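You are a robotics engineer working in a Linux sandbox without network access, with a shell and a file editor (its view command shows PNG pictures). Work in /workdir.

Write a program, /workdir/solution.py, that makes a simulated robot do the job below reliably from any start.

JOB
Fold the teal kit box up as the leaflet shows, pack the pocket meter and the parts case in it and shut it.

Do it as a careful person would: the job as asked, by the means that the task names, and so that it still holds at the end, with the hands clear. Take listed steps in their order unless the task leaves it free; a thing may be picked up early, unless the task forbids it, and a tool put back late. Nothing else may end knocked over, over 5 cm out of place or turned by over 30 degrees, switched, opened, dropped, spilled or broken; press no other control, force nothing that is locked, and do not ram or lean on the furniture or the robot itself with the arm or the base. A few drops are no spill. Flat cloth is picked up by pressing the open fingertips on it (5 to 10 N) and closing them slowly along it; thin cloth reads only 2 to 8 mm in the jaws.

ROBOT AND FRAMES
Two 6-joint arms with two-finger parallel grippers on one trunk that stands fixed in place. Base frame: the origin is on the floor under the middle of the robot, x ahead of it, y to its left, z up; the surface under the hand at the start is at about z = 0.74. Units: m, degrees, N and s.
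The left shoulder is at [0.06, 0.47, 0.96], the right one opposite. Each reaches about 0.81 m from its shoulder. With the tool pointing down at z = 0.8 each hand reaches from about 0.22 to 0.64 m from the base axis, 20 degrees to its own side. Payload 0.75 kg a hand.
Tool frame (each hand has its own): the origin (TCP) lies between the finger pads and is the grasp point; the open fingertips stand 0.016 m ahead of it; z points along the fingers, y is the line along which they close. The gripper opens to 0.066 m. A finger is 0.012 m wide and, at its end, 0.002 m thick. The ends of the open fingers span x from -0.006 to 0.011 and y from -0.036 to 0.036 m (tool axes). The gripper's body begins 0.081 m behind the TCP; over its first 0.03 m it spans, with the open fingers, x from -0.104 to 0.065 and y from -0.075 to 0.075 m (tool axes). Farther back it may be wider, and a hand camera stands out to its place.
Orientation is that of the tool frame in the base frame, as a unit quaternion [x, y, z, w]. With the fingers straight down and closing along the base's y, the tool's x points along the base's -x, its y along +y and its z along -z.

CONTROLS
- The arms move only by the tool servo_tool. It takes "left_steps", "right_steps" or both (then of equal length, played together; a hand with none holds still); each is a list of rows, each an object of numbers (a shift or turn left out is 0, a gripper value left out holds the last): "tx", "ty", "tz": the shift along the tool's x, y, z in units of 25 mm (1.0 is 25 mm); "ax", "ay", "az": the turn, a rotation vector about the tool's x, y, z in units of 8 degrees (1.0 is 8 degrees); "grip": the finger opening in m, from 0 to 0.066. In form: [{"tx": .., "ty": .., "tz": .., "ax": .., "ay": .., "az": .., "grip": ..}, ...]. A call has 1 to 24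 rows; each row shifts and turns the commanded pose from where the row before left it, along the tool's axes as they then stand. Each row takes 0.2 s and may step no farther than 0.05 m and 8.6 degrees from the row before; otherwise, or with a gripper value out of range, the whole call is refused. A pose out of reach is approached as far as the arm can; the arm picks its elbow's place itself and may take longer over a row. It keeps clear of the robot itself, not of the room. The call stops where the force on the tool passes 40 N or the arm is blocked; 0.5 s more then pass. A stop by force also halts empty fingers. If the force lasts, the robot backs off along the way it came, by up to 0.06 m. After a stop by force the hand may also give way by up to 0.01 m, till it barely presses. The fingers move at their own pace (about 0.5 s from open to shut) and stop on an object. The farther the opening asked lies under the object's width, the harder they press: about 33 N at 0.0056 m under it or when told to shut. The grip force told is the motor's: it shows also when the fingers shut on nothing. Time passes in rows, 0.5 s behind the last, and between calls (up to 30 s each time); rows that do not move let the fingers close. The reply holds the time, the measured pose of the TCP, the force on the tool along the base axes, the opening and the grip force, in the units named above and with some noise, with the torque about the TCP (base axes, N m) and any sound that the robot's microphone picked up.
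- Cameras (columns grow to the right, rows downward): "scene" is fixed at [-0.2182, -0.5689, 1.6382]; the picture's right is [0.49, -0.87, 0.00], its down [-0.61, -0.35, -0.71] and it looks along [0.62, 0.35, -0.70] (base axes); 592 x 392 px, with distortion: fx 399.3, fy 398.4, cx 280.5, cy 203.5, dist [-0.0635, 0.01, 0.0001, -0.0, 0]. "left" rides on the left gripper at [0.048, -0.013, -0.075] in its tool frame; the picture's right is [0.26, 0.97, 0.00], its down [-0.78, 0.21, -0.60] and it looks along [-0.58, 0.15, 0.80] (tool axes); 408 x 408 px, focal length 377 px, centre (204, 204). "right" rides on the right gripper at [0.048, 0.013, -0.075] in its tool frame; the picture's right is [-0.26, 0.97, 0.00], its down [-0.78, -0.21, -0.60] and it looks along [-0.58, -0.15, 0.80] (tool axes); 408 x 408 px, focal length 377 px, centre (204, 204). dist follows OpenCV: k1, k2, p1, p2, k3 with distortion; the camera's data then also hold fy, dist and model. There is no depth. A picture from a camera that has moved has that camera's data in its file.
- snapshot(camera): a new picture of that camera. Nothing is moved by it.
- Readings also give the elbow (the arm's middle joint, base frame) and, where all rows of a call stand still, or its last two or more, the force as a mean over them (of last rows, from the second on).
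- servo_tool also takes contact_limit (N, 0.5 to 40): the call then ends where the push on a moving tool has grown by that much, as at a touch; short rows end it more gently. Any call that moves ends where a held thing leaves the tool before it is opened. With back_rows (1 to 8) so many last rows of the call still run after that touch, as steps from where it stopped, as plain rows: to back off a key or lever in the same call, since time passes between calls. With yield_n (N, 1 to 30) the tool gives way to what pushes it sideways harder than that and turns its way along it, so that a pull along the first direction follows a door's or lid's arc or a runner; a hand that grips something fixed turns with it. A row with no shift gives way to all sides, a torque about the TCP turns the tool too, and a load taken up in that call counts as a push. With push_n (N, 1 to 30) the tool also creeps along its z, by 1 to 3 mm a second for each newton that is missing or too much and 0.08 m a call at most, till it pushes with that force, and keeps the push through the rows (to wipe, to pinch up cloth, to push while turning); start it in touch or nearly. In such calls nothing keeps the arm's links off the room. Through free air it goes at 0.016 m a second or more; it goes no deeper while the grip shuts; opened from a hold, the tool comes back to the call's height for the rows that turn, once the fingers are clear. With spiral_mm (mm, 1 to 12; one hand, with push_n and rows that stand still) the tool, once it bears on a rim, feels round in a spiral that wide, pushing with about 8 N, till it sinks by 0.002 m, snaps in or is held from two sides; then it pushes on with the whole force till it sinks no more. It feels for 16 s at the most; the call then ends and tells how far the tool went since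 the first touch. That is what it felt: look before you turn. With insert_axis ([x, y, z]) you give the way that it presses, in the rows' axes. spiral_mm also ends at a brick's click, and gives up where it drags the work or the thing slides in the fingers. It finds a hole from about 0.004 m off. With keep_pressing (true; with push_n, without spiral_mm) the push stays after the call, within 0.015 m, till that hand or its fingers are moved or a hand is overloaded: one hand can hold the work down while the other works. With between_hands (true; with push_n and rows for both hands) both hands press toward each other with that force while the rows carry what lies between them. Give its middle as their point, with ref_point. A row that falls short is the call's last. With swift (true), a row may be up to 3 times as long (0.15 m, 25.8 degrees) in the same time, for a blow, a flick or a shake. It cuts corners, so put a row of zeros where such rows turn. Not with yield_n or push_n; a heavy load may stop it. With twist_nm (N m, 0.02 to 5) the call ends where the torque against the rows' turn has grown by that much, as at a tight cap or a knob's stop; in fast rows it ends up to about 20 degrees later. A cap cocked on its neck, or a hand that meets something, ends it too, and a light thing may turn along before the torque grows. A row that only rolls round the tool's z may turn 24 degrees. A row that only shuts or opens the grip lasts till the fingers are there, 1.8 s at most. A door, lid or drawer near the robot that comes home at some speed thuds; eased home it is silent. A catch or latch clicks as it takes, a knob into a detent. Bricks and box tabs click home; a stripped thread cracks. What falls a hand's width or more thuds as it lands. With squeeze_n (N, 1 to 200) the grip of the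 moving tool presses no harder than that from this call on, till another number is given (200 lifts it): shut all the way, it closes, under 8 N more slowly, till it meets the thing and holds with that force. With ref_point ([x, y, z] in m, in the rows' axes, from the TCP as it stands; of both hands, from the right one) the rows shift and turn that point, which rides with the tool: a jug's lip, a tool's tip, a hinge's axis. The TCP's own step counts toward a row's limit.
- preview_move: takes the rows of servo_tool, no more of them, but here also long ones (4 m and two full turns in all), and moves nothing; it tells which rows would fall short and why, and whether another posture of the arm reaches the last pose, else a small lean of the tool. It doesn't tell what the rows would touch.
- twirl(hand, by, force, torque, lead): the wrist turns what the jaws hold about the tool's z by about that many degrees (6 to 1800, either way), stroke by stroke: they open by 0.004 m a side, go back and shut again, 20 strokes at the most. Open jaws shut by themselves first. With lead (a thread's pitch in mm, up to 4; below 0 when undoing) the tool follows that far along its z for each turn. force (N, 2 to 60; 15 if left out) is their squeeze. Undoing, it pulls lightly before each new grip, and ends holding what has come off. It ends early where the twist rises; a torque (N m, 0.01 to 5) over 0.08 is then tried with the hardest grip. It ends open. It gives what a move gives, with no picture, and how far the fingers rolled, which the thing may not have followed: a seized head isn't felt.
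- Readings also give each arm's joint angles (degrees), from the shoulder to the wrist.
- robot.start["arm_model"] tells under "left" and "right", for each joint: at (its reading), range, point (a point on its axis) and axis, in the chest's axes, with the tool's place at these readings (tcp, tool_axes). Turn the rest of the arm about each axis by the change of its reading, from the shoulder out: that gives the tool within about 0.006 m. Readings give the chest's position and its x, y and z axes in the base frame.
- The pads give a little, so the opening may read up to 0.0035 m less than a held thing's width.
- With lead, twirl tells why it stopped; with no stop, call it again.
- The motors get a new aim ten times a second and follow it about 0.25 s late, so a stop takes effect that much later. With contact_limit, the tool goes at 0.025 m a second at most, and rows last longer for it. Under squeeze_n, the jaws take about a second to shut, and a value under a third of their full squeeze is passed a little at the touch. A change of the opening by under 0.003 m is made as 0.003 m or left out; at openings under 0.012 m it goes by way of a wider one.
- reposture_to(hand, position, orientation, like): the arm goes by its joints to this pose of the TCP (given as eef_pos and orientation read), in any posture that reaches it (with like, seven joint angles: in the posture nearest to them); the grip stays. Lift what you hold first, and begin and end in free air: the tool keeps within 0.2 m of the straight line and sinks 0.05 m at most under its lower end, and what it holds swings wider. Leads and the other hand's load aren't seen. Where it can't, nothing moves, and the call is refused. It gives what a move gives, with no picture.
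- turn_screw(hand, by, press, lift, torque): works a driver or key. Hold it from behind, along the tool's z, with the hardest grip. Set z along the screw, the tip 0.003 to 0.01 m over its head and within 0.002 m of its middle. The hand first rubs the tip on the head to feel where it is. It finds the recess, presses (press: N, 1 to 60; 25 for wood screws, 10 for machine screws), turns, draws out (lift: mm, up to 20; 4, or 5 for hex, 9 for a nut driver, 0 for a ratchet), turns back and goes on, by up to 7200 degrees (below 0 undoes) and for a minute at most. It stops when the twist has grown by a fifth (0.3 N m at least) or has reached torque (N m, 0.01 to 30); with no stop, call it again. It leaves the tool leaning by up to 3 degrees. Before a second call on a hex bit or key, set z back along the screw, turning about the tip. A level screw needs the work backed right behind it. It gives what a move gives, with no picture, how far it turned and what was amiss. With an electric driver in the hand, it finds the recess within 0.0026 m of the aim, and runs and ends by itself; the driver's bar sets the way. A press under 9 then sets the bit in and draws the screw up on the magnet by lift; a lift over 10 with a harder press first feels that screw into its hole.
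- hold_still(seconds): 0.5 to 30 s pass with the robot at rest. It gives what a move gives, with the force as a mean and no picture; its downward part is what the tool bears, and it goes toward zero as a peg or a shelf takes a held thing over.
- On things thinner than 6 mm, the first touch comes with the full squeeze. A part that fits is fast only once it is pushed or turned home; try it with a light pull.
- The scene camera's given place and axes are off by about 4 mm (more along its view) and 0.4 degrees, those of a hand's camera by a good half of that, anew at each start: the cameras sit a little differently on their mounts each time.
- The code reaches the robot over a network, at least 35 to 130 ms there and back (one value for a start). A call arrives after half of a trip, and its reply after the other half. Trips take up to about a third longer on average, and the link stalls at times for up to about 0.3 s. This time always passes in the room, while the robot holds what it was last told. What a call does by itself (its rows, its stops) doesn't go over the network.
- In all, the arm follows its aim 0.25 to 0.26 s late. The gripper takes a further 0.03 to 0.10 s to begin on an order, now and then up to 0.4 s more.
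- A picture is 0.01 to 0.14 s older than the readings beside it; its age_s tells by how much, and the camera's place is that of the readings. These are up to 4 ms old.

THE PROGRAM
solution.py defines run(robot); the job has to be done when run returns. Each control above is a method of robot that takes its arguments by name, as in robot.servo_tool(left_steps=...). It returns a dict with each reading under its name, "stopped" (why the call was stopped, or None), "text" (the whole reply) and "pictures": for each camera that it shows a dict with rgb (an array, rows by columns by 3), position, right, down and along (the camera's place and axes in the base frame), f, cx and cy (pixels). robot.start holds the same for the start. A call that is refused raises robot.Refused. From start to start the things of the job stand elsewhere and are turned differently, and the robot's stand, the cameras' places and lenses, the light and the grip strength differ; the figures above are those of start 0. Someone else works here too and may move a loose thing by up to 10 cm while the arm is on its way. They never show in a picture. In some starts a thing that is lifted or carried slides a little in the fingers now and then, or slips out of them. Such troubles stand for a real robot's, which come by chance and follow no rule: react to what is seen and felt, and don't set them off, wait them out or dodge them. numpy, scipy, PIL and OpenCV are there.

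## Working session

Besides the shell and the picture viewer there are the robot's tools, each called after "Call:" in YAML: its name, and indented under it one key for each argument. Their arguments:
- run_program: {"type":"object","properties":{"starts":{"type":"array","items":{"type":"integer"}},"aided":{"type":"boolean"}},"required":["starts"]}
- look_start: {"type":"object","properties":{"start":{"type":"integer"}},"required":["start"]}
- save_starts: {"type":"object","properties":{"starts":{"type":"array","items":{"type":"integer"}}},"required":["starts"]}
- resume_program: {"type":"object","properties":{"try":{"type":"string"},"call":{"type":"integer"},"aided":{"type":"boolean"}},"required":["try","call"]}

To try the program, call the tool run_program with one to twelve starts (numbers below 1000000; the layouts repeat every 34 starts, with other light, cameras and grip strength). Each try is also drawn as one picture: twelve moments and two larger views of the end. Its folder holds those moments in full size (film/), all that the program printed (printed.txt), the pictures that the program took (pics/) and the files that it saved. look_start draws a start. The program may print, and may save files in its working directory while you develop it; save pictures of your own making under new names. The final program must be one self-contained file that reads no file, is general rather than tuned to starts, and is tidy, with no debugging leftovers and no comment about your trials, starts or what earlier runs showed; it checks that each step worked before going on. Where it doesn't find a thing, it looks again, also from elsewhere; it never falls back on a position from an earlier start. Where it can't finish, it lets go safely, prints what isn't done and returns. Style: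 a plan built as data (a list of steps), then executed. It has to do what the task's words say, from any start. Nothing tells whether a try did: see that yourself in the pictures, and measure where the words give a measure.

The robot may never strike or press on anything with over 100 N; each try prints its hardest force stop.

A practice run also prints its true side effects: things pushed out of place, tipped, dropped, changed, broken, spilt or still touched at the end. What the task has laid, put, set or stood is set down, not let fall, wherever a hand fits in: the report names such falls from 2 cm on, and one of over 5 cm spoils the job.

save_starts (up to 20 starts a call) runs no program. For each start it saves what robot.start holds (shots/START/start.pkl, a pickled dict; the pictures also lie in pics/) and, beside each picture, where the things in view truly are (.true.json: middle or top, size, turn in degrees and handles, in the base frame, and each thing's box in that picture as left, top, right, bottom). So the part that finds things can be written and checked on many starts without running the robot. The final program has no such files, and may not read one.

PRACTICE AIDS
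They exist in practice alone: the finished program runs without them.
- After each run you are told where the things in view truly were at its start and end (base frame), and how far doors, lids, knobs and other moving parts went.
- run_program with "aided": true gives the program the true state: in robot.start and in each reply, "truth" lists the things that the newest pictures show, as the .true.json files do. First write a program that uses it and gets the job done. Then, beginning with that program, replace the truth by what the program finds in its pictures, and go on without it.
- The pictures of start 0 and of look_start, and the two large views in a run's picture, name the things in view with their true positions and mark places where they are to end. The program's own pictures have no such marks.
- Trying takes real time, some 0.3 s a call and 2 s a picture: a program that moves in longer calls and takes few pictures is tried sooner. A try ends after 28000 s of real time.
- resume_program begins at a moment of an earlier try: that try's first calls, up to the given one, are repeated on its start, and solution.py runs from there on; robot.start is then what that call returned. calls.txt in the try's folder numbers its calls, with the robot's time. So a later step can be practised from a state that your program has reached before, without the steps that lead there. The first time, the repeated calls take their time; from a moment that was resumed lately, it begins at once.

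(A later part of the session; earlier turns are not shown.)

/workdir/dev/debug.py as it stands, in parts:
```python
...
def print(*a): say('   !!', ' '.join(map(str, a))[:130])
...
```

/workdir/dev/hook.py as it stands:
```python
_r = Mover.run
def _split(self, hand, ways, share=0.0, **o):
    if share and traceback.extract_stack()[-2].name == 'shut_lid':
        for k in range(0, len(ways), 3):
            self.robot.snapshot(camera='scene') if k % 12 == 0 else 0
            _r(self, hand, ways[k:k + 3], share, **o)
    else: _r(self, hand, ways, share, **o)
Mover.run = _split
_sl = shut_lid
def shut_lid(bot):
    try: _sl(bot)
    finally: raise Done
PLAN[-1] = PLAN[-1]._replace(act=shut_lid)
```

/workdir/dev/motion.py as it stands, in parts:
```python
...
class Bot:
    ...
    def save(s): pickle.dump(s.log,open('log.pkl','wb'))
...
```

```bash
cd /workdir; cat v; cat s; cat o; cat res; ls runs | tail -12; ./v 064 13 | tail -60
```

```text
#!/bin/bash
# v [run] [start] : compact per-move log
d=$(ls -d /workdir/runs/*_start* | sort | tail -1); n=${1:-$(basename $d | cut -d_ -f1)}
for x in /workdir/runs/${n}_start${2:-*}; do sed -e 's/q \[[^]]*\]//' -e 's/[fn]s=[0-9/?]* *//g' -e 's/[fn][fb]e=\(8[89]\|9[012]\)[0-9/?]* *//g' $x/verb.txt | grep -v "home/fly\|view/fly" | cut -c1-175; done
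#!/bin/bash
# s [run] : short summary of each start: repeated acts, troubles, end
d=$(ls -d /workdir/runs/*_start* | sort | tail -1); n=${1:-$(basename $d | cut -d_ -f1)}
for x in /workdir/runs/${n}_start${2:-*}; do echo "== $(basename $x)"; python3 - $x/out.txt <<'P'
import sys,re
steps=[];rep=[]
for l in open(sys.argv[1]):
    l=l.rstrip()
    if re.match(r'\d+ #',l): steps.append([l.split()[0],0])
    elif l.startswith('   act'): steps[-1][1]+=1
    elif l.startswith(('   !!','   >>','end','Trace')) or 'Error' in l or 'poor' in l: rep.append(f'  [{steps[-1][0]}] '+l.strip()[:135])
print('  acts',' '.join(f'{a}:{b}' for a,b in steps if b>1)); print('\n'.join(rep))
P
done; date
#!/bin/bash
# o [run-number] [start] : out.txt of the latest (or given) runs
d=$(ls -d /workdir/runs/*_start* | sort | tail -1); n=${1:-$(basename $d | cut -d_ -f1)}
for x in /workdir/runs/${n}_start${2:-*}; do echo "== $x"; cut -c1-190 $x/out.txt; done; date
#!/usr/bin/env python3
# res RUN_startK CALL : prepare resuming at that call
import sys,pickle
d='/workdir/runs/'+sys.argv[1]
st=[s for s in map(pickle.loads,pickle.load(open(d+'/states.pkl','rb'))) if s['n']==int(sys.argv[2])][-1]
pickle.dump(st,open('/workdir/dev/resume%s.pkl'%d.split('start')[-1],'wb')); print(st['index'],st['what'],st['t'])
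060_start10
060_start11
060_start12
060_start13
060_start14
060_start5
060_start8
060_start9
061_start11
062_start11
063_start11
064_start13
28 #382 1065s shut the lid
   look #384 0.90 pose [366 26] -1.4 err [2.1 -0.2] -0.4 fw=91/89 wt=91 iw=90 bw=46? lid=43 fl=81 fwg=88/86 nwg=87 
   act #384
   look #387 0.99 pose [364 21] -1.4 err [0.1 -5.0] -0.4 fw=90 wt=91 iw=90 bw=46? lid=43 fl=81 fwg=88/86 nwg=87 
#388 1079s press_on/fly l tip [0.4 77.1 124.0] err [0.4 0.4 -1.5] F [-10 10 2] w0.0  | [ 0.364  0.026 -1.   ] fw=89 wt=90 iw=89 lid=41 fl=81 fwg=86 nwg=88 
#389 1081s move/_split l tip [1.4 77.4 62.8] err [1.4 0.8 -0.7] F [4 -3 7] w0.0  | [ 0.364  0.026 -1.   ] fw=89 wt=90 iw=89 bw=48 lid=41 fwg=86 
#390 1083s press_on/_split l tip [0.6 76.7 54.9] err [0.6 0.0 1.4] F [6 -2 19] w0.0  | [ 0.364  0.026 -1.   ] fw=90 wt=90 iw=89 bw=48 lid=41 fwg=86 
#392 1090s approach/fly r tip [1.6 -222.3 219.4] err [1.6 -1.3 -0.0] F [-10 -5 0] w0.0  | [ 0.363  0.026 -1.   ] fw=89 wt=90 iw=89 lid=41 fl=81 nwg=88 
#393 1092s move/_split r tip [-1.2 -199.4 119.8] err [-1.2 1.6 0.4] F [4 -0 5] w0.0  | [ 0.363  0.027 -1.   ] fw=89 wt=90 iw=89 bw=48 lid=41 fl=81 fwg=86 nwg=88 
#395 1094s shut_lid/_split r tip [0.2 -179.6 120.0] err [0.2 1.4 0.6] F [-10 -8 3] w0.0  | [ 0.363  0.027 -1.   ] fw=89 wt=90 iw=89 bw=48 lid=41 fl=81 nwg=88 
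#395 1094s shut_lid/_split l tip [0.3 77.2 54.8] err [0.3 0.6 1.3] F [7 -6 14] w0.0  | [ 0.363  0.027 -1.   ] fw=89 wt=90 iw=89 bw=48 lid=41 fl=81 nwg=88 
#396 1095s shut_lid/_split r tip [1.3 -147.6 120.6] err [1.3 1.9 0.9] F [-11 -9 3] w0.0  | [ 0.363  0.027 -1.   ] fw=89 wt=90 iw=89 bw=48 lid=41 fl=81 nwg=88 
#396 1095s shut_lid/_split l tip [0.3 77.2 54.8] err [0.3 0.6 1.3] F [8 -6 13] w0.0  | [ 0.363  0.027 -1.   ] fw=89 wt=90 iw=89 bw=48 lid=41 fl=81 nwg=88 
#397 1096s shut_lid/_split r tip [0.8 -116.9 108.8] err [0.8 1.7 0.1] F [-10 -10 4] w0.0  | [ 0.363  0.027 -1.   ] fw=89 wt=90 iw=89 bw=51 lid=42 fl=81 nwg=88 
#397 1096s shut_lid/_split l tip [-0.1 77.1 55.0] err [-0.1 0.5 1.5] F [9 -7 13] w0.0  | [ 0.363  0.027 -1.   ] fw=89 wt=90 iw=89 bw=51 lid=42 fl=81 nwg=88 
#398 1097s shut_lid/_split r tip [-0.0 -106.0 91.0] err [-0.0 2.7 0.5] F [-9 -9 6] w0.0  | [ 0.363  0.027 -1.   ] fw=89 wt=90 iw=89 bw=57 lid=43 fl=81 nwg=88 
#398 1097s shut_lid/_split l tip [-0.0 77.2 55.1] err [-0.0 0.5 1.6] F [8 -6 12] w0.0  | [ 0.363  0.027 -1.   ] fw=89 wt=90 iw=89 bw=57 lid=43 fl=81 nwg=88 
#400 1098s shut_lid/_split r tip [-0.8 -100.2 76.3] err [-0.8 3.9 1.4] F [-8 -10 6] w0.0  | [ 0.363  0.027 -1.   ] fw=89 wt=90 iw=89 bw=63 lid=45 fl=81 nwg=88 
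#400 1098s shut_lid/_split l tip [-0.0 77.3 55.1] err [-0.0 0.6 1.6] F [8 -6 12] w0.0  | [ 0.363  0.027 -1.   ] fw=89 wt=90 iw=89 bw=63 lid=45 fl=81 nwg=88 
#401 1100s shut_lid/_split r tip [-2.0 -98.2 62.6] err [-2.0 4.9 1.6] F [-0 -4 6] w0.0  | [ 0.363  0.027 -1.   ] fw=89 wt=90 iw=89 bw=69 lid=46 fl=81 nwg=88 
#401 1100s shut_lid/_split l tip [-0.1 77.3 55.1] err [-0.1 0.6 1.6] F [6 -6 11] w0.0  | [ 0.363  0.027 -1.   ] fw=89 wt=90 iw=89 bw=69 lid=46 fl=81 nwg=88 
#402 1101s shut_lid/_split r tip [-2.6 -90.3 59.5] err [-2.6 6.0 1.7] F [-9 -11 6] w0.0  | [ 0.363  0.027 -1.   ] fw=89 wt=90 iw=89 bw=75 lid=54 fl=81 nwg=88 
#402 1101s shut_lid/_split l tip [-0.1 77.4 55.1] err [-0.1 0.7 1.6] F [6 -5 11] w0.0  | [ 0.363  0.027 -1.   ] fw=89 wt=90 iw=89 bw=75 lid=54 fl=81 nwg=88 
#403 1102s shut_lid/_split r tip [-2.3 -80.3 59.4] err [-2.3 5.2 1.5] F [-8 -12 9] w0.0  | [ 0.363  0.027 -1.   ] fw=89 wt=90 iw=89 bw=85 lid=54 fl=81 nwg=88 
#403 1102s shut_lid/_split l tip [-0.2 77.2 55.2] err [-0.2 0.6 1.7] F [1 -1 11] w0.0  | [ 0.363  0.027 -1.   ] fw=89 wt=90 iw=89 bw=85 lid=54 fl=81 nwg=88 
#405 1103s shut_lid/_split r tip [-1.7 -72.3 62.5] err [-1.7 2.7 -0.9] F [-3 -6 -6] w0.0  | [ 0.363  0.027 -1.   ] fw=89 wt=90 iw=89 bw=90 lid=50 fl=81 nwg=88 
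#405 1103s shut_lid/_split l tip [-0.2 77.3 55.1] err [-0.2 0.7 1.6] F [2 -2 12] w0.0  | [ 0.363  0.027 -1.   ] fw=89 wt=90 iw=89 bw=90 lid=50 fl=81 nwg=88 
#406 1105s shut_lid/_split r tip [-0.4 -62.3 67.1] err [-0.4 0.3 -2.9] F [-10 -16 9] w0.0  | [ 0.363  0.027 -1.   ] fw=89 wt=90 iw=89 bw=90 lid=57 fl=81 nwg=88 
#406 1105s shut_lid/_split l tip [-0.2 77.5 55.1] err [-0.2 0.9 1.6] F [6 -4 13] w0.0  | [ 0.363  0.027 -1.   ] fw=89 wt=90 iw=89 bw=90 lid=57 fl=81 nwg=88 
#407 1106s shut_lid/_split r tip [5.4 -46.3 74.8] err [5.4 -5.7 -3.2] F [-10 -22 10] w0.0  | [0.366 0.031 0.   ] fw=90 wt=91 iw=88 bw=91 lid=57 fl=85 nwg=88 
#407 1106s shut_lid/_split l tip [1.1 80.2 54.7] err [1.1 3.6 1.1] F [0 4 14] w0.0  | [0.366 0.031 0.   ] fw=90 wt=91 iw=88 bw=91 lid=57 fl=85 nwg=88 
#408 1107s shut_lid/_split r tip [0.7 -14.5 79.1] err [0.7 -2.4 -3.4] F [-9 -14 6] w0.0  | [ 0.363  0.051 -1.   ] fw=89 wt=91 iw=88 bw=90 lid=61 fl=118 nwg=88 
#408 1107s shut_lid/_split l tip [-2.9 84.0 44.8] err [-2.9 7.4 -8.8] F [0 1 4] w0.0  | [ 0.363  0.051 -1.   ] fw=89 wt=91 iw=88 bw=90 lid=61 fl=118 nwg=88 
#410 1108s shut_lid/_split r tip [4.3 -0.6 78.7] err [4.3 -3.2 -0.0] F [-10 -21 12] w0.0  | [ 0.366  0.064 -1.   ] fw=89 wt=91 iw=88 bw=90 lid=61 fl=135 nwg=88 
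#410 1108s shut_lid/_split l tip [1.0 88.7 43.9] err [1.0 12.1 -9.6] F [4 5 4] w0.0  | [ 0.366  0.064 -1.   ] fw=89 wt=91 iw=88 bw=90 lid=61 fl=135 nwg=88 
#411 1109s shut_lid/_split r tip [7.5 8.5 78.5] err [7.5 -1.2 6.5] F [-10 -23 15] w0.0  | [ 0.37   0.073 -1.   ] fw=89 wt=91 iw=88 bw=90 lid=61 fl=164 nwg=88 
#411 1109s shut_lid/_split l tip [1.3 90.5 42.4] err [1.3 13.8 -11.2] F [4 5 2] w0.0  | [ 0.37   0.073 -1.   ] fw=89 wt=91 iw=88 bw=90 lid=61 fl=164 nwg=88 
#412 1110s shut_lid/_split r tip [8.3 11.5 78.3] err [8.3 -0.3 8.7] F [-8 -20 18] w0.0  | [ 0.37   0.075 -1.   ] fw=89 wt=91 iw=88 bw=91 lid=62 fl=172 nwg=88 
#412 1110s shut_lid/_split l tip [0.8 90.7 41.7] err [0.8 14.0 -11.9] F [3 5 2] w0.0  | [ 0.37   0.075 -1.   ] fw=89 wt=91 iw=88 bw=91 lid=62 fl=172 nwg=88 
end #412 1110s real 55s cpu 3s
```

```bash
cd /workdir; cat src/a_base.py src/b_card.py src/f_bot.py
```

```text
"""Fold the teal kit box, pack the pocket meter and the parts case in it and shut it.

The hand cameras are calibrated on the flat blank.  A hinged model of the card is fitted to their
pictures before and after every step, and each step of PLAN is repeated until its goal is seen.
Lengths are in metres in the base frame and in millimetres in the box frame; angles are in degrees.
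"""
import re
from collections import namedtuple

import cv2
import numpy as np
from scipy.ndimage import map_coordinates
from scipy.spatial import cKDTree
from scipy.spatial.transform import Rotation

TABLE = 0.74
UP = np.array([0.0, 0.0, 1.0])
HANDS = ('left', 'right')
OTHER = {'left': 'right', 'right': 'left'}
SIDE = {'left': 1, 'right': -1}


class Trouble(Exception):
    """A step cannot go on as planned."""


# ---------------------------------------------------------------- geometry

def unit(v):
    v = np.asarray(v, float)
    return v / np.linalg.norm(v, axis=-1, keepdims=True)


def polar(angle):
    return np.array([np.cos(np.radians(angle)), np.sin(np.radians(angle))])


def rot_x(angle):
    c, s = polar(angle)
    return np.array([[1, 0, 0], [0, c, -s], [0, s, c]])


def rot_y(angle):
    c, s = polar(angle)
    return np.array([[c, 0, s], [0, 1, 0], [-s, 0, c]])


def rot_z(angle):
    c, s = polar(angle)
    return np.array([[c, -s, 0], [s, c, 0], [0, 0, 1]])


def turn(vector):
    """Rotation matrix of a rotation vector."""
    return cv2.Rodrigues(np.radians(np.asarray(vector, float)))[0]


def turn_of(matrix):
    """Rotation vector of a rotation matrix."""
    return np.degrees(Rotation.from_matrix(matrix).as_rotvec())


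def tool(heading, tilt):
    """Orientation of a tool that points down, tilted toward the heading, its jaws closing across it."""
    return rot_z(heading) @ rot_y(-tilt) @ np.diag([-1.0, 1.0, -1.0])


def aim(along, closing):
    """Orientation of a tool whose fingers point along one vector and close along another."""
    z = unit(along)
    y = unit(closing - z * np.dot(closing, z))
    return np.array([np.cross(y, z), y, z]).T


def solve(residuals, start, mean, sigma, scale, rounds=2):
    """Robust Gauss-Newton fit with a Gaussian prior; parameters whose sigma is 0 stay as they are."""
    x = np.array(start, float)
    free = np.flatnonzero(sigma)
    for _ in range(rounds):
        r = residuals(x)
        jacobian = np.zeros((len(r), len(free)))
        for column, i in enumerate(free):
            moved = x.copy()
            moved[i] += 1e-3 * sigma[i]
            jacobian[:, column] = (residuals(moved) - r) / 1e-3
        offset, step = (x - mean)[free] / sigma[free], np.zeros(len(free))
        for _ in range(4):
            weighted = jacobian.T / (scale ** 2 + (r + jacobian @ step) ** 2) / 2
            step = -np.linalg.solve(weighted @ jacobian + np.eye(len(free)), weighted @ r + offset)
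        x[free] += step * sigma[free]
    return x


# ---------------------------------------------------------------- the card
# Box frame: origin under the middle of the base, Y toward the front wall, X away from the robot.

Panel = namedtuple('Panel', 'parent crease outward outline')
HALF_CARD = 1.5
FAR, NEAR = 1, -1
FRONT, BACK = 1, -1


def side_name(side):
    return 'far side' if side == FAR else 'near side'


def ear_name(side, end):
    return ('far ' if side == FAR else 'near ') + ('front ear' if end == FRONT else 'back ear')


def wing_name(side):
    return 'far wing' if side == FAR else 'near wing'


def cut_panels():
    """The panels of the flat blank, each after the one that it hangs on."""
    def strip(parent, y0, half0, y1, half1):
        outline = [(-half0, y0), (half0, y0), (half1, y1), (-half1, y1)]
        return Panel(parent, (0, y0), (0, np.sign(y1 - y0)), np.array(outline, float))

    panels = {'base': strip(None, -86.5, 86.5, 86.5, 86.5),
              'front wall': strip('base', 86.5, 88, 135.7, 88),
              'wall top': strip('front wall', 135.7, 84.5, 142.4, 84.5),
              'inner wall': strip('wall top', 142.4, 84, 189.1, 81),
              'back wall': strip('base', -86.5, 86.5, -135.6, 86.5),
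              'lid': strip('back wall', -135.6, 82, -298.7, 82),
              'flap': strip('lid', -298.7, 77, -339.1, 65.3)}
    wall = np.array([(86.5, -83.3), (135.4, -83.3), (135.4, 83.3), (86.5, 83.3)])
    wing = np.array([(82, -141.5), (91, -143), (101, -150.7), (106, -157), (122.9, -187), (122.9, -275.7), (82, -292)])
    tab = np.array([(32, 189.1), (65, 189.1), (65, 192.2), (32, 192.2)])
    for side in (FAR, NEAR):
        panels[side_name(side)] = Panel('base', (side * 86.5, 0), (side, 0), wall * (side, 1))
        panels[wing_name(side)] = Panel('lid', (side * 82, 0), (side, 0), wing * (side, 1))
        panels[f'tab {side}'] = Panel('inner wall', (0, 189.1), (0, 1), tab * (side, 1))
        for end, tip in ((FRONT, 142.8), (BACK, 139.7)):
            ear = np.array([(89.5, 83.3), (133.7, 83.3), (133.7, tip - 18.8), (123.5, tip), (89.5, tip)])
            panels[ear_name(side, end)] = Panel(side_name(side), (0, end * 83.3), (0, end), ear * (side, end))
    return panels


PANELS = cut_panels()
NAMES = list(PANELS)
SLOTS = [np.array([(30, 77.4), (66, 77.4), (66, 82), (30, 82)]) * (side, 1) for side in (FAR, NEAR)]


def sides_of(outline):
    """Starts, ends and outward normals of the sides of a convex outline."""
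    ends = np.roll(outline, -1, axis=0)
    normals = unit(ends - outline)[:, ::-1] * (1, -1)
    return outline, ends, normals * np.sign(((outline - outline.mean(0)) * normals).sum(1))[:, None]


SIDES = [sides_of(panel.outline) for panel in PANELS.values()]


def depth_in(index, points):
    """How far flat points lie inside a panel; negative outside it."""
    starts, _, normals = SIDES[index]
    return ((starts * normals).sum(1) - points @ normals.T).min(1)


def on_blank(points):
    return np.max([depth_in(i, points) for i in range(len(NAMES))], axis=0) >= 0


def sample_edges(spacing=5):
    """Points along all panel outlines: their panel, place, outward normal and whether the card is cut there."""
    outlines = [(i, sides, 1) for i, sides in enumerate(SIDES)] + [(0, sides_of(slot), -1) for slot in SLOTS]
    rows = []
    for index, sides, sign in outlines:
        for start, end, normal in zip(*sides):
            count = int(np.linalg.norm(end - start) / spacing)
            rows += [(index, *(start + (end - start) * (k + 0.5) / count), *(normal * sign), sign) for k in range(count)]
    rows = np.array(rows)
    points, normals = rows[:, 1:3], rows[:, 3:5]
    return rows[:, 0].astype(int), points, normals, ~on_blank(points + normals * 0.5) | (rows[:, 5] < 0)


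def sample_faces(spacing=12):
    """Points well inside the panels: their panel and place."""
    grid = np.mgrid[-132:133:spacing, -336:190:spacing].reshape(2, -1).T.astype(float)
    inside = np.array([depth_in(i, grid) for i in range(len(NAMES))])
    keep = inside.max(0) > 4
    return inside.argmax(0)[keep], grid[keep]


EDGE_PANEL, EDGE_POINT, EDGE_NORMAL, EDGE_CUT = sample_edges()
FACE_PANEL, FACE_POINT = sample_faces()


class Card:
    """The blank's state: x, y and yaw of its base, then the angle of each panel's crease."""

    def __init__(self, state):
        self.state = np.array(state, float)
        self.centre, self.yaw = np.array([*self.state[:2], TABLE]), self.state[2]
        self.axes = rot_z(self.yaw)
        self.x, self.y = self.axes[:, 0], self.axes[:, 1]
        turns, shifts = [self.axes], [self.at(0, 0, HALF_CARD)]
        for name in NAMES[1:]:
            parent, crease, outward, _ = PANELS[name]
            crease, k = np.array([*crease, 0]) / 1000, NAMES.index(parent)
            turns.append(turns[k] @ turn(np.array([outward[1], -outward[0], 0]) * self[name]))
            shifts.append(shifts[k] + (turns[k] - turns[-1]) @ crease)
        self.turns, self.shifts = np.array(turns), np.array(shifts)

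    def __getitem__(self, name):
        return self.state[3 + NAMES.index(name)]

    def bent(self, angles):
        """The same card with some creases at other angles."""
        state = self.state.copy()
        for name, angle in angles.items():
            state[3 + NAMES.index(name)] = angle
        return Card(state)

    def placed(self, pose):
        """The same card at another x, y and yaw."""
        return Card(np.r_[pose, self.state[3:]])

    def at(self, x, y, z=0.0):
        """Base-frame place of a point of the box frame."""
        return self.centre + self.axes @ np.array([x, y, z]) / 1000

    def vectors(self, panels, flat):
        return np.einsum('nij,nj->ni', self.turns[panels, :, :2], flat)

    def points(self, panels, flat, lift=0.0):
        """Base-frame places of points of the flat blank, lifted off their panel's middle plane."""
        return self.shifts[panels] + (self.vectors(panels, flat) + self.turns[panels, :, 2] * np.reshape(lift, (-1, 1))) / 1000

    def behind(self, eye, points, own):
        """How far beyond each point the ray from the eye first meets another panel (negative: before it)."""
        rays = points - eye
        first = np.full(len(points), np.inf)
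        for i, (axes, shift) in enumerate(zip(self.turns, self.shifts)):
            origin, way = (eye - shift) @ axes, rays @ axes
            reach = -origin[2] / np.where(abs(way[:, 2]) < 1e-9, 1e-9, way[:, 2])
            hit = (reach > 0) & (own != i) & (depth_in(i, (origin[:2] + way[:, :2] * reach[:, None]) * 1000) > 0)
            first = np.where(hit, np.minimum(first, reach), first)
        return (first - 1) * np.linalg.norm(rays, axis=1)

    def facing(self, eye, panels, flat):
        """Cosine between each point's panel normal and its way to the eye."""
        return (unit(eye - self.points(panels, flat)) * self.turns[panels, :, 2]).sum(1)

    def visible_edges(self, eye):
        """Edge samples where the eye sees a teal face end, and that face's lift."""
        facing = self.facing(eye, EDGE_PANEL, EDGE_POINT)
        lift = HALF_CARD * np.sign(facing)
        inner = self.points(EDGE_PANEL, EDGE_POINT - EDGE_NORMAL * 2, lift)
        outer = self.points(EDGE_PANEL, EDGE_POINT + EDGE_NORMAL * 2.5)
        ends_seen = EDGE_CUT & ((unit(eye - outer) * self.vectors(EDGE_PANEL, EDGE_NORMAL)).sum(1) > 0.35)
        beyond = self.behind(eye, outer, EDGE_PANEL)
        clear = (abs(facing) > 0.12) & (self.behind(eye, inner, EDGE_PANEL) > 0)
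        seen = np.flatnonzero(clear & (np.isinf(beyond) | (ends_seen & (beyond > 0.008))))
        return seen, lift[seen]

    def visible_faces(self, eye):
        """Places of the face samples that the eye sees, and their panels."""
        points = self.points(FACE_PANEL, FACE_POINT, HALF_CARD * np.sign(self.facing(eye, FACE_PANEL, FACE_POINT)))
        seen = self.behind(eye, points, FACE_PANEL) > 0
        return points[seen], FACE_PANEL[seen]


# ---------------------------------------------------------------- moving
# The joints are soft: each command leads its joint by the sag, the friction and the wanted force.

SAG = np.array([0, -1.5, -0.95, -9.6, -4.3, -46])           # degrees per kg m
STIFFNESS = np.array([2.0, 4.3, 4.3, 0.4, 0.65, 0.15])      # N m per degree
FRICTION = np.array([0.18, 0.53, 0.55, 0.17, 0.31, 0.24])   # degrees
FRICTION_PER_LOAD = np.array([0, 0.5, 0, 0.3, 0, 0])
JOINT_STEP = np.array([3, 3, 4, 6, 5, 7])                   # degrees per row in free air
JOINT_LOW = np.array([-100, -70, 32, -160, 18, -168])
JOINT_HIGH = np.array([100, 68, 168, 160, 120, 168])
OPEN = 0.066
NO_FORCE = np.zeros(3)

# One row of a path: the fingers' ends, the tool's axes, the opening, a force and where in the tool it acts.
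Way = namedtuple('Way', 'tip axes grip force at', defaults=(NO_FORCE, np.zeros(3)))


def between(start, end, step=0.02):
    """Ways along a straight line, the start left out."""
    swivel = turn_of(start.axes.T @ end.axes)
    count = int(max(1, np.ceil(np.linalg.norm(end.tip - start.tip) / step - 1e-6), np.ceil(np.linalg.norm(swivel) / 5 - 1e-6)))
    return [end._replace(tip=start.tip + (end.tip - start.tip) * t, axes=start.axes @ turn(swivel * t))
            for t in np.arange(1, count + 1) / count]


def through(ways, step=0.02):
    return [ways[0]] + [way for start, end in zip(ways, ways[1:]) for way in between(start, end, step)]


def shifted(way, shift, **changes):
    return way._replace(tip=way.tip + shift, **changes)


def either_way_round(ways):
    """The same path with the fingers as given and swapped."""
    return [ways, [way._replace(axes=way.axes * (-1, -1, 1), at=way.at * (-1, -1, 1)) for way in ways]]


def on_corner(way):
    """The way that has the lowest corner of the fingers' ends where their middle was."""
    return shifted(way, way.axes[:, 0] * 0.005 * np.clip(way.axes[2, 0] * 8, -1, 1))


def gap_to_leaflet(balls):
    """Distance from the space behind the blank where the leaflet leans."""
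    x, y, z, radius = balls.T
    return (np.maximum(0.535 + 0.33 * (z - TABLE) - x, abs(y) - 0.25) - radius).min()


def strain(qs):
    """A cost for postures that are stretched or have a straight or much rolled wrist."""
    return max(0, 55 - qs[:, 2].min()) / 2e3 + max(0, 35 - qs[:, 4].min()) / 2e3 + abs(qs[:, 5]).max() / 4e4


class Arm:
    """One arm's readings, calibration and last commands."""

    def __init__(self, hand, reply):
        self.hand, self.error = hand, np.zeros(len(ERROR_SIGMA))
        self.q, self.width = read_joints(reply, hand), reply[hand + '_gripper_width']
        self.goal, self.grip = self.q, OPEN
        self.commanded = self.resting       # the pose that the next row starts from
        self.sure = False                   # whether that is known, or only estimated
        self.relaxed = None                 # command without the lead for friction
        self.bias = np.zeros((2, 6))        # further lead that was learnt for rising and falling joints
        self.hold, self.pressing = None, 0
        self.load = None                    # spheres in the tool frame that cover what is carried

    @property
    def tip(self):
        return true_tool(self.hand, self.q, self.error)[0]

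    @property
    def way(self):
        return Way(*true_tool(self.hand, self.goal, self.error), self.grip)

    @property
    def resting(self):
        """The command under which the arm would stay where it is, bearing only its own weight."""
        return forward(self.hand, self.q + SAG * gravity(self.hand, self.q))[:2]

    def hull(self, q=None, width=None):
        q = self.q if q is None else q
        balls = hull(self.hand, q + self.error[:6], self.width if width is None else width)
        if self.load is None:
            return balls
        tip, axes = true_tool(self.hand, q, self.error)
        return np.r_[balls, np.c_[tip + self.load[:, :3] @ axes.T, self.load[:, 3]]]

    def joints(self, way):
        q = inverse(self.hand, way.tip - way.axes @ TIP - self.error[6:9], way.axes)
        if q is None:
            raise Trouble(f'a place is out of the {self.hand} arm\'s reach')
        return q - self.error[:6]

    def commands(self, qs, ways):
        """Poses to command so that the joints pass through qs with the ways' forces; and who moved last."""
        poses, reached, heading, travel = [], self.q, np.zeros(6), np.zeros(6)
        for q, way in zip(qs, ways):
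            change = q - reached
            now = np.sign(change) * (abs(change) > 0.04) * (self.hold is None)
            travel = np.where(now * heading < 0, 0, travel) + abs(change * now)
            heading, reached = now, np.where(now != 0, q, reached)
            tcp, axes, joint_axes, points = forward(self.hand, q)
            sag = SAG * gravity(self.hand, q)
            load = sag + np.cross(joint_axes, tcp + axes @ (TIP + way.at) - points) @ way.force / STIFFNESS
            friction = heading * (FRICTION + FRICTION_PER_LOAD * np.maximum(abs(load), abs(sag)))
            bias = np.select([heading > 0, heading < 0], self.bias, self.bias.mean(0))
            poses.append(forward(self.hand, q + load + friction + bias)[:2])
        self.relaxed = forward(self.hand, q + load + self.bias.mean(0))[:2]
        return poses, heading * (travel > 0.5)


class Mover:
    """Both arms, with what they must keep clear of."""

    def __init__(self, robot):
        self.robot = robot
        self.arms = {hand: Arm(hand, robot.start) for hand in HANDS}
        self.card = Card(np.r_[0.42, 0.02, 0, np.zeros(len(NAMES))])
        self.clicks = self.presses = 0      # heard and made since the front was rolled

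    def read(self, reply):
        for hand, arm in self.arms.items():
            arm.q, arm.width = read_joints(reply, hand), reply[hand + '_gripper_width']
        self.clicks += sum(line.count('click') for line in reply['text'].split('\n') if line.startswith('heard'))

    def wait(self, seconds):
        self.read(self.robot.hold_still(seconds=seconds))

    def resync(self, hand):
        """Give an arm whose command is only estimated one that is known, where it stands."""
        arm = self.arms[hand]
        if not arm.sure:
            tcp, axes = arm.resting
            self.read(self.robot.reposture_to(hand=hand, position=tcp.tolist(),
                                              orientation=Rotation.from_matrix(axes).as_quat().tolist()))
            arm.commanded, arm.sure, arm.goal, arm.relaxed = (tcp, axes), True, arm.q, None

    def send(self, poses, grips, options):
        """Play commanded poses as rows, in as few calls as can be."""
        done, total = 0, len(next(iter(poses.values())))
        while done < total:
            rows, sources = {hand: [] for hand in poses}, []
            while done < total:
                moves = {hand: (poses[hand][done][0] - self.arms[hand].commanded[0],
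                                turn_of(self.arms[hand].commanded[1].T @ poses[hand][done][1])) for hand in poses}
                parts = int(np.ceil(max(max(np.linalg.norm(shift) / 0.048, np.linalg.norm(swivel) / 8.4, 1e-3)
                                        for shift, swivel in moves.values())))
                if sources and len(sources) + parts > 24:
                    break
                for hand, (shift, swivel) in moves.items():
                    for part in range(parts):
                        axes = self.arms[hand].commanded[1] @ turn(swivel * part / parts)
                        values = np.r_[shift @ axes / 0.025, swivel / 8] / parts
                        rows[hand].append(dict(zip(('tx', 'ty', 'tz', 'ax', 'ay', 'az'), values.tolist()),
                                               grip=float(np.clip(grips[hand][done], 0, OPEN))))
                    self.arms[hand].commanded = poses[hand][done]
                sources += [done] * parts
                done += 1
            reply = self.robot.servo_tool(**{hand + '_steps': steps for hand, steps in rows.items()}, **options)
            self.read(reply)
            for hand, arm in self.arms.items():
                if reply['stopped'] or f'{hand} hand out of reach' in reply['text']:
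                    arm.commanded, arm.sure = arm.resting, False
            if reply['stopped']:
                row = re.search(r'row (\d+)', reply['text'])
                if 'left the tool' not in reply['stopped'] or not row:
                    raise Trouble('the move was stopped: ' + reply['stopped'])
                done = min(sources[int(row.group(1)) - 1] + 1, total - 1)

    def play(self, paths, joints=None, learn=False, **options):
        """Move one or both hands along equally long paths."""
        joints = joints or {hand: [self.arms[hand].joints(way) for way in ways] for hand, ways in paths.items()}
        count = len(next(iter(paths.values())))
        poses, headings, grips = {}, {}, {}
        for hand, arm in self.arms.items():
            if hand in paths:
                poses[hand], headings[hand] = arm.commands(joints[hand], paths[hand])
                grips[hand] = [way.grip for way in paths[hand]]
                arm.goal, arm.grip = joints[hand][-1], grips[hand][-1]
            elif arm.relaxed is not None and not options:
                poses[hand], grips[hand], arm.relaxed = [arm.relaxed] * count, [arm.grip] * count, None
        self.send(poses, grips, options)
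        for hand, heading in headings.items():
            arm = self.arms[hand]
            if learn and arm.sure:
                arm.bias += 0.6 * np.clip(arm.goal - arm.q, -1, 1) * np.array([heading > 0, heading < 0])

    def run(self, hand, ways, share=0.0, **options):
        """Move one hand along ways; the hand that holds the card leans against a share of their force."""
        ways = either_way_round(ways)[int(ways[0].axes[:, 1] @ self.arms[hand].way.axes[:, 1] < 0)]
        paths, holder = {hand: ways}, self.arms[OTHER[hand]]
        if share and holder.hold:
            paths[holder.hand] = [holder.way._replace(force=-share * way.force * (1, 1, 0) - UP * holder.pressing) for way in ways]
        self.play(paths, **options)

    def move(self, hand, way, step=0.02, **options):
        self.run(hand, between(self.arms[hand].way, way, step), **options)

    def clearance(self, hand, qs, widths, card=False):
        """Least distance from the other arm, the stand, the leaflet, the joints' limits and, if asked, the card."""
        arm, other = self.arms[hand], self.arms[OTHER[hand]].hull()
        points = self.card.points(EDGE_PANEL[::3], EDGE_POINT[::3])
        raised = np.c_[points, np.full(len(points), 0.012)]
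        least = np.inf
        for q, width in zip(qs, np.broadcast_to(widths, len(qs))):
            balls = arm.hull(q, width)
            least = min(least, gap(balls, other) - 0.008, gap_to_stand(balls) - 0.004, (gap_to_leaflet(balls) + 0.02) / 2,
                        np.minimum(q - JOINT_LOW, JOINT_HIGH - q).min() / 1000)
            if card:
                least = min(least, gap(balls, raised), (balls[:, 2] - balls[:, 3]).min() - TABLE - 0.025)
        return least

    def choose(self, hand, options, card=False, cost=strain, thin=2, jump=100, first=0.0):
        """The path with the most room; of roomy ones the cheapest, with a bonus for coming first."""
        scored = []
        for rank, ways in enumerate(options):
            try:
                qs = np.array([self.arms[hand].joints(way) for way in ways])
            except Trouble:
                continue
            if len(qs) == 1 or abs(np.diff(qs, axis=0)).max() < jump:
                checked = [*range(0, len(qs) - 1, max(1, thin)), -1]
                room = self.clearance(hand, qs[checked], [ways[k].grip for k in checked], card)
                scored.append((min(room, 0.015) - cost(qs) - first * rank, room, ways))
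        if not scored or max(room for _, room, _ in scored) < -0.02:
            raise Trouble(f'the {hand} hand has no room for a move')
        return max(scored, key=lambda entry: entry[0])[2]

    def route(self, hand, goal):
        """Joint angles through free air to a way, and their clearance beyond that of the two ends."""
        arm = self.arms[hand]
        ends = [arm.q, arm.joints(goal)]
        needed = min(0, self.clearance(hand, ends, [arm.width, goal.grip], True))
        best = -np.inf, None
        for back, aside, up in ((0, 0, 0), (0, 0, 4), (5, 0, 3), (0, 0, 10), (1, 6, 4), (6, 0, 9), (2, 12, 6), (1, 6, 16), (4, 20, 10)):
            detour = np.array([-back, aside * SIDE[hand], up]) / 100
            try:
                stops = [arm.joints(shifted(way, detour)) for way in (arm.way, goal) if up]
            except Trouble:
                continue
            stops = [ends[0], *stops, ends[1]]
            qs = [q for a, b in zip(stops, stops[1:])
                  for q in np.linspace(a, b, int(max(abs(b - a) / JOINT_STEP)) + 2)[1:]]
            room = self.clearance(hand, qs, goal.grip, True) - needed
            if room > best[0] + 0.002:
                best = room, qs
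            if room > -0.001:
                break
        return best

    def fly(self, hand, goal):
        """Go through free air; the other hand makes room if it holds nothing."""
        arm = self.arms[hand]
        self.release(hand)
        self.resync(hand)
        room, qs = self.route(hand, goal)
        if room < -0.004 and not self.arms[OTHER[hand]].hold and not np.array_equal(goal.tip, HOME[hand].tip):
            self.home(OTHER[hand])
            room, qs = self.route(hand, goal)
        if room < -0.025:
            raise Trouble(f'the {hand} hand has no free way')
        self.play({hand: [goal] * len(qs)}, {hand: qs}, learn=True)
        self.resync(hand)

    def home(self, hand):
        if np.linalg.norm(self.arms[hand].tip - HOME[hand].tip) > 0.02:
            self.fly(hand, HOME[hand])

    def rise(self, hand, height=0.07):
        way = self.arms[hand].way
        self.run(hand, between(way, shifted(way, UP * 0.01), 0.005) + between(shifted(way, UP * 0.01), shifted(way, UP * height)))

    def approach(self, hand, ways, offset):
        """Come to the start of a path from a point beside it, with the fingers the better way round for all of it."""
        start = self.choose(hand, either_way_round(ways))[0]._replace(force=NO_FORCE)
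        self.fly(hand, shifted(start, offset))
        self.move(hand, start, 0.012, learn=True)

    def press_on(self, hand, way, force):
        """Set the lowest corner of the fingers' ends on a point and bear down."""
        way = on_corner(way)
        self.fly(hand, shifted(way, UP * 0.07))
        self.move(hand, shifted(way, UP * 0.008), 0.008, learn=True)
        self.run(hand, [shifted(way, UP * z / 1000, force=-UP * force * share)
                        for z, share in ((5, 0), (2, 0), (0, 0), (-0.7, 0.3), (-1.4, 0.6), (-2, 0.9))])
        if abs(self.arms[hand].tip[2] - way.tip[2]) > 0.008:
            raise Trouble(f'the {hand} hand has missed its place on the card')

    def release(self, hand):
        arm = self.arms[hand]
        if arm.hold:
            arm.hold = None
            self.rise(hand, 0.08)

    def withdraw(self):
        """After a stop: let go of the card, set down what is carried and draw both hands up."""
        for hand, arm in sorted(self.arms.items(), key=lambda pair: pair[1].hold is not None):
            arm.goal, arm.hold, arm.relaxed = arm.q, None, None
            if arm.tip[2] > TABLE + 0.16:
                continue
            try:
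                way = arm.way._replace(grip=min(OPEN, arm.width + 0.015))
                back = shifted(way, -way.axes[:, 2] * 0.03)
                self.run(hand, [way] * 3 + through([way, back, shifted(back, UP * max(0.02, TABLE + 0.11 - back.tip[2]))], 0.01))
            except Trouble as trouble:
                print(f'the {hand} hand could not draw back: {trouble}')


HOME = {hand: Way(np.array([0.33, 0.33 * SIDE[hand], 0.92]), tool(-40 * SIDE[hand], 10), OPEN) for hand in HANDS}
```

```bash
cd /workdir; cat dev/debug.py; ls runs/064_start13 runs/064_start13/pics | tail -40; grep -n "#390\|#40[5-8]" runs/064_start13/verb.txt; grep -n "shut_lid\|press_on" runs/060_start13/verb.txt | tail -12
```

```text
# ================================================================ DEV LAYER
import pickle, os, sys, time, traceback, builtins
np.set_printoptions(precision=3, suppress=True, linewidth=200)
OUT = open('out.txt', 'w'); VERB = open('verb.txt', 'w'); LOOKS = []; STATES = []; G = {}
OPT = eval(open('/workdir/dev/opt.txt').read()) if os.path.exists('/workdir/dev/opt.txt') else {}
def say(*a): builtins.print(*a, file=OUT, flush=True); builtins.print(*a, file=VERB, flush=True)
def print(*a): say('   !!', ' '.join(map(str, a))[:130])
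TN = {'far side': 'left side', 'near side': 'right side', 'far wing': 'left lid wing', 'near wing': 'right lid wing', 'flap': 'lid flap'}
for s_, t_ in (('far', 'left'), ('near', 'right')):
    for e_ in ('front', 'back'): TN[f'{s_} {e_} ear'] = f'{t_} {e_} ear'
SHORT = {n: ''.join(w[0] for w in n.split()) for n in NAMES[1:] if not n.startswith('tab')}; SHORT.update({'lid': 'lid', 'flap': 'fl', 'far wing': 'fwg', 'near wing': 'nwg'})
fm = lambda v, k=1000, d=1: '[%s]' % ' '.join('%.*f' % (d, x) for x in np.asarray(v, float) * k)
class Proxy:
    def __init__(s, robot):
        s.r = robot; s.start = robot.start; s.Refused = robot.Refused; s.n = 0; s.truth = {}; s.fresh = set(); s.t = robot.start['t']; s.note(robot.start)
    def note(s, r):
        s.t = r.get('t', s.t)
        if 'truth' in r: s.fresh = set()
        for t in r.get('truth', []): n = t['name'].replace('teal kit box ', ''); s.truth[n] = t; s.fresh.add(n)
        if 'left_eef_pos' in r: s.last = r
        extra = [l for l in r['text'].split('\n') if not l.startswith(('left_', 'right_', 'chest', 't:', 'taken')) and 'joints allow' not in l and 'stops so far' not in l]
        if extra and s.n: say('   >>', f'#{s.n}', ' / '.join(extra)[:150])
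    def __getattr__(s, name):
        f = getattr(s.r, name)
        def call(**kw):
            r = f(**kw); s.n += 1; s.note(r)
            if name == 'snapshot': s.data = r['pictures'][kw['camera']]
            return r
        return call
    def angles(s): return {n: s.truth[TN.get(n, n)]['now'] for n in SHORT if TN.get(n, n) in s.fresh}
    def box(s):
        t = s.truth.get('teal kit box')
        return None if t is None else np.r_[t['centre'][:2], (t['yaw'] + 360) % 360 - 180]
def compare(bot):
    p = bot.robot; b = p.box(); a = p.angles(); c = bot.card
    o = 'pose %s %.1f' % (fm(c.state[:2], d=0), c.yaw)
    if b is not None: o += ' err %s %.1f' % (fm(c.state[:2] - b[:2]), c.yaw - b[2])
    return o + ' ' + ' '.join('%s=%.0f' % (SHORT[n], c[n]) + ('/%.0f' % a[n] if n in a and abs(a[n] - c[n]) > 1.5 else '' if n in a else '?') for n in SHORT if abs(c[n]) > 2.5 or abs(a.get(n, 0)) > 2.5)
_play = Mover.play
def play(self, paths, *a, **kw):
    try: _play(self, paths, *a, **kw)
    finally:
        p = self.robot; caller = [f.name for f in traceback.extract_stack()[:-1] if f.name not in ('run', 'play', '<lambda>', 'wrapped')][-2:]
        for h, ways in paths.items():
            arm = self.arms[h]; B = self.card.axes
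            builtins.print(f'#{p.n} {p.t:.0f}s {"/".join(caller)} {h[0]} tip', fm((arm.tip - self.card.centre) @ B), 'err', fm((arm.tip - ways[-1].tip) @ B), 'F', fm(np.array(p.last[h + '_contact_force']) @ B, 1, 0),
                           'w%.1f' % (arm.width * 1000), 'q', fm(arm.q, 1, 0), '|', p.box(), ' '.join('%s=%.0f' % (SHORT[n], v) for n, v in p.angles().items() if abs(v) > 1.5), file=VERB, flush=True)
Mover.play = play
_track = track
def track(picture, error, card, scans):
    t = time.process_time(); s = _track(picture, error, card, scans); p = G['bot'].robot
    LOOKS.append(dict(kind='track', n=p.n, step=G['step'], data=p.data, hand=picture.hand, q=picture.q, error=error, card=card.state, scans=scans, result=s.card.state, box=p.box(), angles=p.angles()))
    G['seen'] = '#%d %.2f' % (p.n, s.share)
    if not s.share > 0.79: say('   poor track', G['seen'])
    return s
_look = Worker.look
def look(self, view, scans=()): _look(self, view, scans); say('   look', G.get('seen', ''), compare(self))
_snapshot = Worker.snapshot
def snapshot(self, hand=None):
    pic = _snapshot(self, hand); p = self.robot
    LOOKS.append(dict(kind='snap', n=p.n, step=G['step'], data=p.data, hand=hand, q=pic.q, error=hand and self.arms[hand].error, card=self.card.state, box=p.box(), angles=p.angles(), truth=dict(p.truth)))
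    return pic
Worker.snapshot = snapshot
_calibrate = calibrate
def calibrate(views, card, mounts):
    r = _calibrate(views, card, mounts); say('   calibrate', len(views), fm(r[2], 1)); return r
_survey = Worker.survey
def survey(self):
    _survey(self); say('   survey', compare(self))
    for h, arm in self.arms.items(): say('     ', h, fm(arm.error[:6], 1), fm(arm.error[6:12]), fm(arm.error[12:], 1))
_look_for = Worker.look_for
def look_for(self, name):
    _look_for(self, name); t = self.robot.truth.get(name); e = self.items[name]
    say('   found', name, f'#{self.robot.n}', fm(e[:2], d=0), '%.0f' % e[2], *(() if t is None else ('err', fm(e[:2] - t['centre'][:2]), '%.0f' % ((e[2] - t['yaw'] + 90) % 180 - 90), 'z', t['centre'][2], 'tilt', t.get('tilt'))))
def swap(f):
    for old, new in ((_look, look), (_look_for, look_for), (_survey, survey)):
        if f is old: return new
        for cell in getattr(f, '__closure__', None) or ():
            if cell.cell_contents is old: cell.cell_contents = new
    return f
Worker.look, Worker.look_for, Worker.survey = look, look_for, survey
_fly = Mover.route
def route(self, hand, goal):
    r = _fly(self, hand, goal)
    if r[0] < -0.004: builtins.print('   tight route', hand, round(r[0] * 1000), file=VERB)
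    return r
Mover.route = route
def state(bot): return dict(arms={h: dict(vars(a), hold=a.hold and tuple(a.hold)) for h, a in bot.arms.items()}, card=bot.card.state, items=dict(bot.items), clicks=bot.clicks, presses=bot.presses, calibrated=bot.calibrated, mounts={h: tuple(m) for h, m in bot.mounts.items()})
def mark(bot, what):
    STATES.append(pickle.dumps(dict(index=G['index'], n=bot.robot.n, t=bot.robot.t, what=what, truth=bot.robot.truth, **state(bot))))
class Done(BaseException): pass
_perform = perform
def perform(bot, step):
    G['index'] = i = PLAN.index(step); G['step'] = step.text; G['bot'] = bot
    if i < G.get('from', 0): return True
    if i > OPT.get('until', 99): raise Done
    if G.pop('load', None):
        st = G['st']; bot.card = Card(st['card']); bot.items = st['items']; bot.clicks = st['clicks']; bot.presses = st.get('presses', 0); bot.calibrated = st['calibrated']; bot.mounts = {h: Camera(*m) for h, m in st['mounts'].items()}
        for h, a in bot.arms.items(): vars(a).update(st['arms'][h]); a.hold = a.hold and Hold(*a.hold); a.sure = st['arms'][h].get('sure', h not in st.get('unsure', ()))
        bot.robot.n = st['n']; bot.robot.truth = {**st['truth'], **bot.robot.truth}
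    say(f'{i} #{bot.robot.n} {bot.robot.t:.0f}s {step.text}'); mark(bot, 'start')
    def act(bot): say(f'   act #{bot.robot.n}'); mark(bot, 'act'); step.act(bot)
    return _perform(bot, step._replace(look=swap(step.look), act=act))
exec(open('/workdir/dev/hook.py').read() if OPT.get('hook') else '')
_run = run
def run(robot):
    if robot.start['t'] > 0:
        k = int(os.getcwd().split('start')[-1]); G['st'] = st = pickle.load(open(f'/workdir/dev/resume{k}.pkl', 'rb')); G['from'] = OPT.get('from', st['index']); G['load'] = True
        global Picture
        _init = Worker.__init__
        def init(self, robot): Mover.__init__(self, robot); self.seen = set()
        Worker.__init__ = init
    p = Proxy(robot); t = time.time()
    try: _run(p)
    except Done: pass
    except Exception: say(traceback.format_exc())
    finally:
        say(f'end #{p.n} {p.t:.0f}s real {time.time() - t:.0f}s cpu {time.process_time():.0f}s')
        pickle.dump(LOOKS, open('looks.pkl', 'wb')); pickle.dump(STATES, open('states.pkl', 'wb'))
runs/064_start13:
calls.txt
film
film.png
looks.pkl
out.txt
pics
printed.txt
solution.py
states.pkl
verb.txt

runs/064_start13/pics:
434_right.json
434_right.png
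436_right.json
436_right.png
439_left.json
439_left.png
447_scene.json
447_scene.png
452_scene.json
452_scene.png
457_scene.json
457_scene.png
462_scene.json
462_scene.png
10:#390 1083s press_on/_split l tip [0.6 76.7 54.9] err [0.6 0.0 1.4] F [6 -2 19] w0.0 q [-42 28 107 -42 33 87] | [ 0.364  0.026 -1.   ] fw=90 wt=90 iw=89 bw=48 lid=41 fs=89 fwg=86 ffe=90 fbe=89 ns=89 nfe=90 nbe=89
29:#405 1103s shut_lid/_split r tip [-1.7 -72.3 62.5] err [-1.7 2.7 -0.9] F [-3 -6 -6] w0.0 q [42 30 112 91 28 62] | [ 0.363  0.027 -1.   ] fw=89 wt=90 iw=89 bw=90 lid=50 fl=81 fs=89 fbe=90 ns=89 nwg=88 nbe=90
30:#405 1103s shut_lid/_split l tip [-0.2 77.3 55.1] err [-0.2 0.7 1.6] F [2 -2 12] w0.0 q [-42 28 107 -42 33 87] | [ 0.363  0.027 -1.   ] fw=89 wt=90 iw=89 bw=90 lid=50 fl=81 fs=89 fbe=90 ns=89 nwg=88 nbe=90
31:#406 1105s shut_lid/_split r tip [-0.4 -62.3 67.1] err [-0.4 0.3 -2.9] F [-10 -16 9] w0.0 q [43 30 110 88 27 67] | [ 0.363  0.027 -1.   ] fw=89 wt=90 iw=89 bw=90 lid=57 fl=81 fs=89 fbe=90 ns=89 nwg=88 nbe=90
32:#406 1105s shut_lid/_split l tip [-0.2 77.5 55.1] err [-0.2 0.9 1.6] F [6 -4 13] w0.0 q [-42 28 107 -42 33 87] | [ 0.363  0.027 -1.   ] fw=89 wt=90 iw=89 bw=90 lid=57 fl=81 fs=89 fbe=90 ns=89 nwg=88 nbe=90
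33:#407 1106s shut_lid/_split r tip [5.4 -46.3 74.8] err [5.4 -5.7 -3.2] F [-10 -22 10] w0.0 q [44 31 106 82 26 74] | [0.366 0.031 0.   ] fw=90 wt=91 iw=88 bw=91 lid=57 fl=85 fs=89 fbe=92 ns=89 nwg=88 nbe=92
34:#407 1106s shut_lid/_split l tip [1.1 80.2 54.7] err [1.1 3.6 1.1] F [0 4 14] w0.0 q [-41 28 107 -41 33 87] | [0.366 0.031 0.   ] fw=90 wt=91 iw=88 bw=91 lid=57 fl=85 fs=89 fbe=92 ns=89 nwg=88 nbe=92
35:#408 1107s shut_lid/_split r tip [0.7 -14.5 79.1] err [0.7 -2.4 -3.4] F [-9 -14 6] w0.0 q [48 33 100 77 25 83] | [ 0.363  0.051 -1.   ] fw=89 wt=91 iw=88 bw=90 lid=61 fl=118 fs=89 fbe=90 ns=89 nwg=88 nbe=91
36:#408 1107s shut_lid/_split l tip [-2.9 84.0 44.8] err [-2.9 7.4 -8.8] F [0 1 4] w0.0 q [-41 29 107 -41 33 87] | [ 0.363  0.051 -1.   ] fw=89 wt=91 iw=88 bw=90 lid=61 fl=118 fs=89 fbe=90 ns=89 nwg=88 nbe=91
430:#397 1117s shut_lid/rise r tip [1.2 23.9 154.7] err [1.2 -1.6 -1.5] F [-1 -1 -8] w0.0 q [51 29 90 52 30 112] | [ 0.371  0.162 -1.   ] fw=89 wt=91 iw=88 bw=51 lid=43 fl=81 fs=89 fwg=86 fbe=89 ns=89 nwg=88 nbe=90
439:#405 1143s press_on/fly l tip [-1.4 75.7 125.4] err [-1.4 -0.9 -0.1] F [14 -5 -3] w0.0 q [-23 10 121 -38 46 97] | [ 0.371  0.162 -1.   ] fw=89 wt=91 iw=88 bw=49 lid=42 fl=81 fs=89 fbe=89 ns=89 nwg=88 nbe=90
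440:#406 1145s press_on/move l tip [-1.2 76.6 63.1] err [-1.2 -0.1 -0.4] F [3 -2 6] w0.0 q [-23 18 123 -47 38 109] | [ 0.371  0.162 -1.   ] fw=89 wt=91 iw=88 bw=49 lid=42 fl=81 fs=89 fbe=89 ns=89 nwg=88 nbe=90
441:#407 1147s pin/press_on l tip [0.3 76.3 55.2] err [0.3 -0.4 1.7] F [-3 0 23] w0.0 q [-23 20 123 -48 36 111] | [ 0.371  0.162 -1.   ] fw=90 wt=91 iw=88 bw=49 lid=42 fl=81 fs=89 fbe=89 ns=89 nwg=88 nbe=90
444:#411 1162s act/shut_lid r tip [4.5 8.9 74.0] err [4.5 -3.0 4.4] F [-14 -26 12] w0.0 q [58 58 50 36 35 -46] | [ 0.376  0.228 -1.   ] fw=89 wt=92 iw=87 bw=90 lid=52 fl=167 fs=90 fbe=90 ns=90 nwg=88 nbe=90
445:#411 1162s act/shut_lid l tip [0.3 84.1 48.2] err [0.3 7.4 -5.3] F [3 3 5] w0.0 q [-23 20 124 -47 36 110] | [ 0.376  0.228 -1.   ] fw=89 wt=92 iw=87 bw=90 lid=52 fl=167 fs=90 fbe=90 ns=90 nwg=88 nbe=90
457:#421 1196s press_on/fly l tip [-0.2 77.8 124.1] err [-0.2 1.1 -1.4] F [2 -0 6] w0.0 q [-7 6 126 -36 52 110] | [ 0.372  0.257 -1.   ] fw=89 wt=92 iw=87 bw=50 lid=42 fl=99 fs=90 fwg=86 fbe=89 ns=90 nwg=88 nbe=90
458:#422 1199s press_on/move l tip [0.7 77.8 63.3] err [0.7 1.1 -0.2] F [4 0 7] w0.0 q [-7 16 128 -44 43 121] | [ 0.372  0.257 -1.   ] fw=89 wt=92 iw=87 bw=50 lid=42 fl=99 fs=90 fwg=86 fbe=89 ns=90 nwg=88 nbe=90
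459:#423 1200s pin/press_on l tip [0.0 77.1 55.1] err [0.0 0.5 1.6] F [-12 0 25] w0.0 q [-7 17 129 -45 42 124] | [ 0.372  0.257 -1.   ] fw=90 wt=92 iw=87 bw=50 lid=42 fl=99 fs=90 fwg=86 fbe=89 ns=90 nwg=88 nbe=90
469:#431 1220s press_on/fly l tip [-1.3 77.4 123.8] err [-1.3 0.7 -1.7] F [2 -1 7] w0.0 q [-7 6 126 -36 52 110] | [ 0.371  0.258 -1.   ] fw=89 wt=95 iw=84 bw=49 lid=42 fl=99 fs=90 fwg=86 fbe=89 ns=90 nwg=88 nbe=90
470:#432 1223s press_on/move l tip [0.7 76.9 64.3] err [0.7 0.2 0.8] F [4 0 7] w0.0 q [-7 15 128 -44 43 121] | [ 0.371  0.258 -1.   ] fw=89 wt=95 iw=84 bw=49 lid=42 fs=90 fwg=86 fbe=89 ns=90 nwg=88 nbe=90
471:#433 1224s pin/press_on l tip [1.6 77.0 54.9] err [1.6 0.4 1.4] F [-4 2 28] w0.0 q [-7 17 129 -45 42 123] | [ 0.371  0.258 -1.   ] fw=90 wt=95 iw=84 bw=49 lid=42 fs=90 fwg=86 fbe=89 ns=90 nwg=88 nbe=90
```

```bash
cd /workdir; python3 - <<'P'
from PIL import Image
d='runs/064_start13/'
ims=[Image.open(d+'pics/%d_scene.png'%k) for k in (447,452,457,462)]
print(ims[0].size)
W=Image.new('RGB',(1500,1120))
for i,im in enumerate(ims):
    c=im.crop((130,90,380,277)).resize((750,560),Image.LANCZOS); W.paste(c,((i%2)*750,(i//2)*560))
W.save('view/a.png')
P
ls runs/064_start13/film
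```

```text
(592, 392)
00_0s.png
01_47s.png
02_99s.png
03_151s.png
04_212s.png
05_318s.png
06_465s.png
07_642s.png
08_887s.png
09_1038s.png
10_1097s.png
11_1110s.png
```

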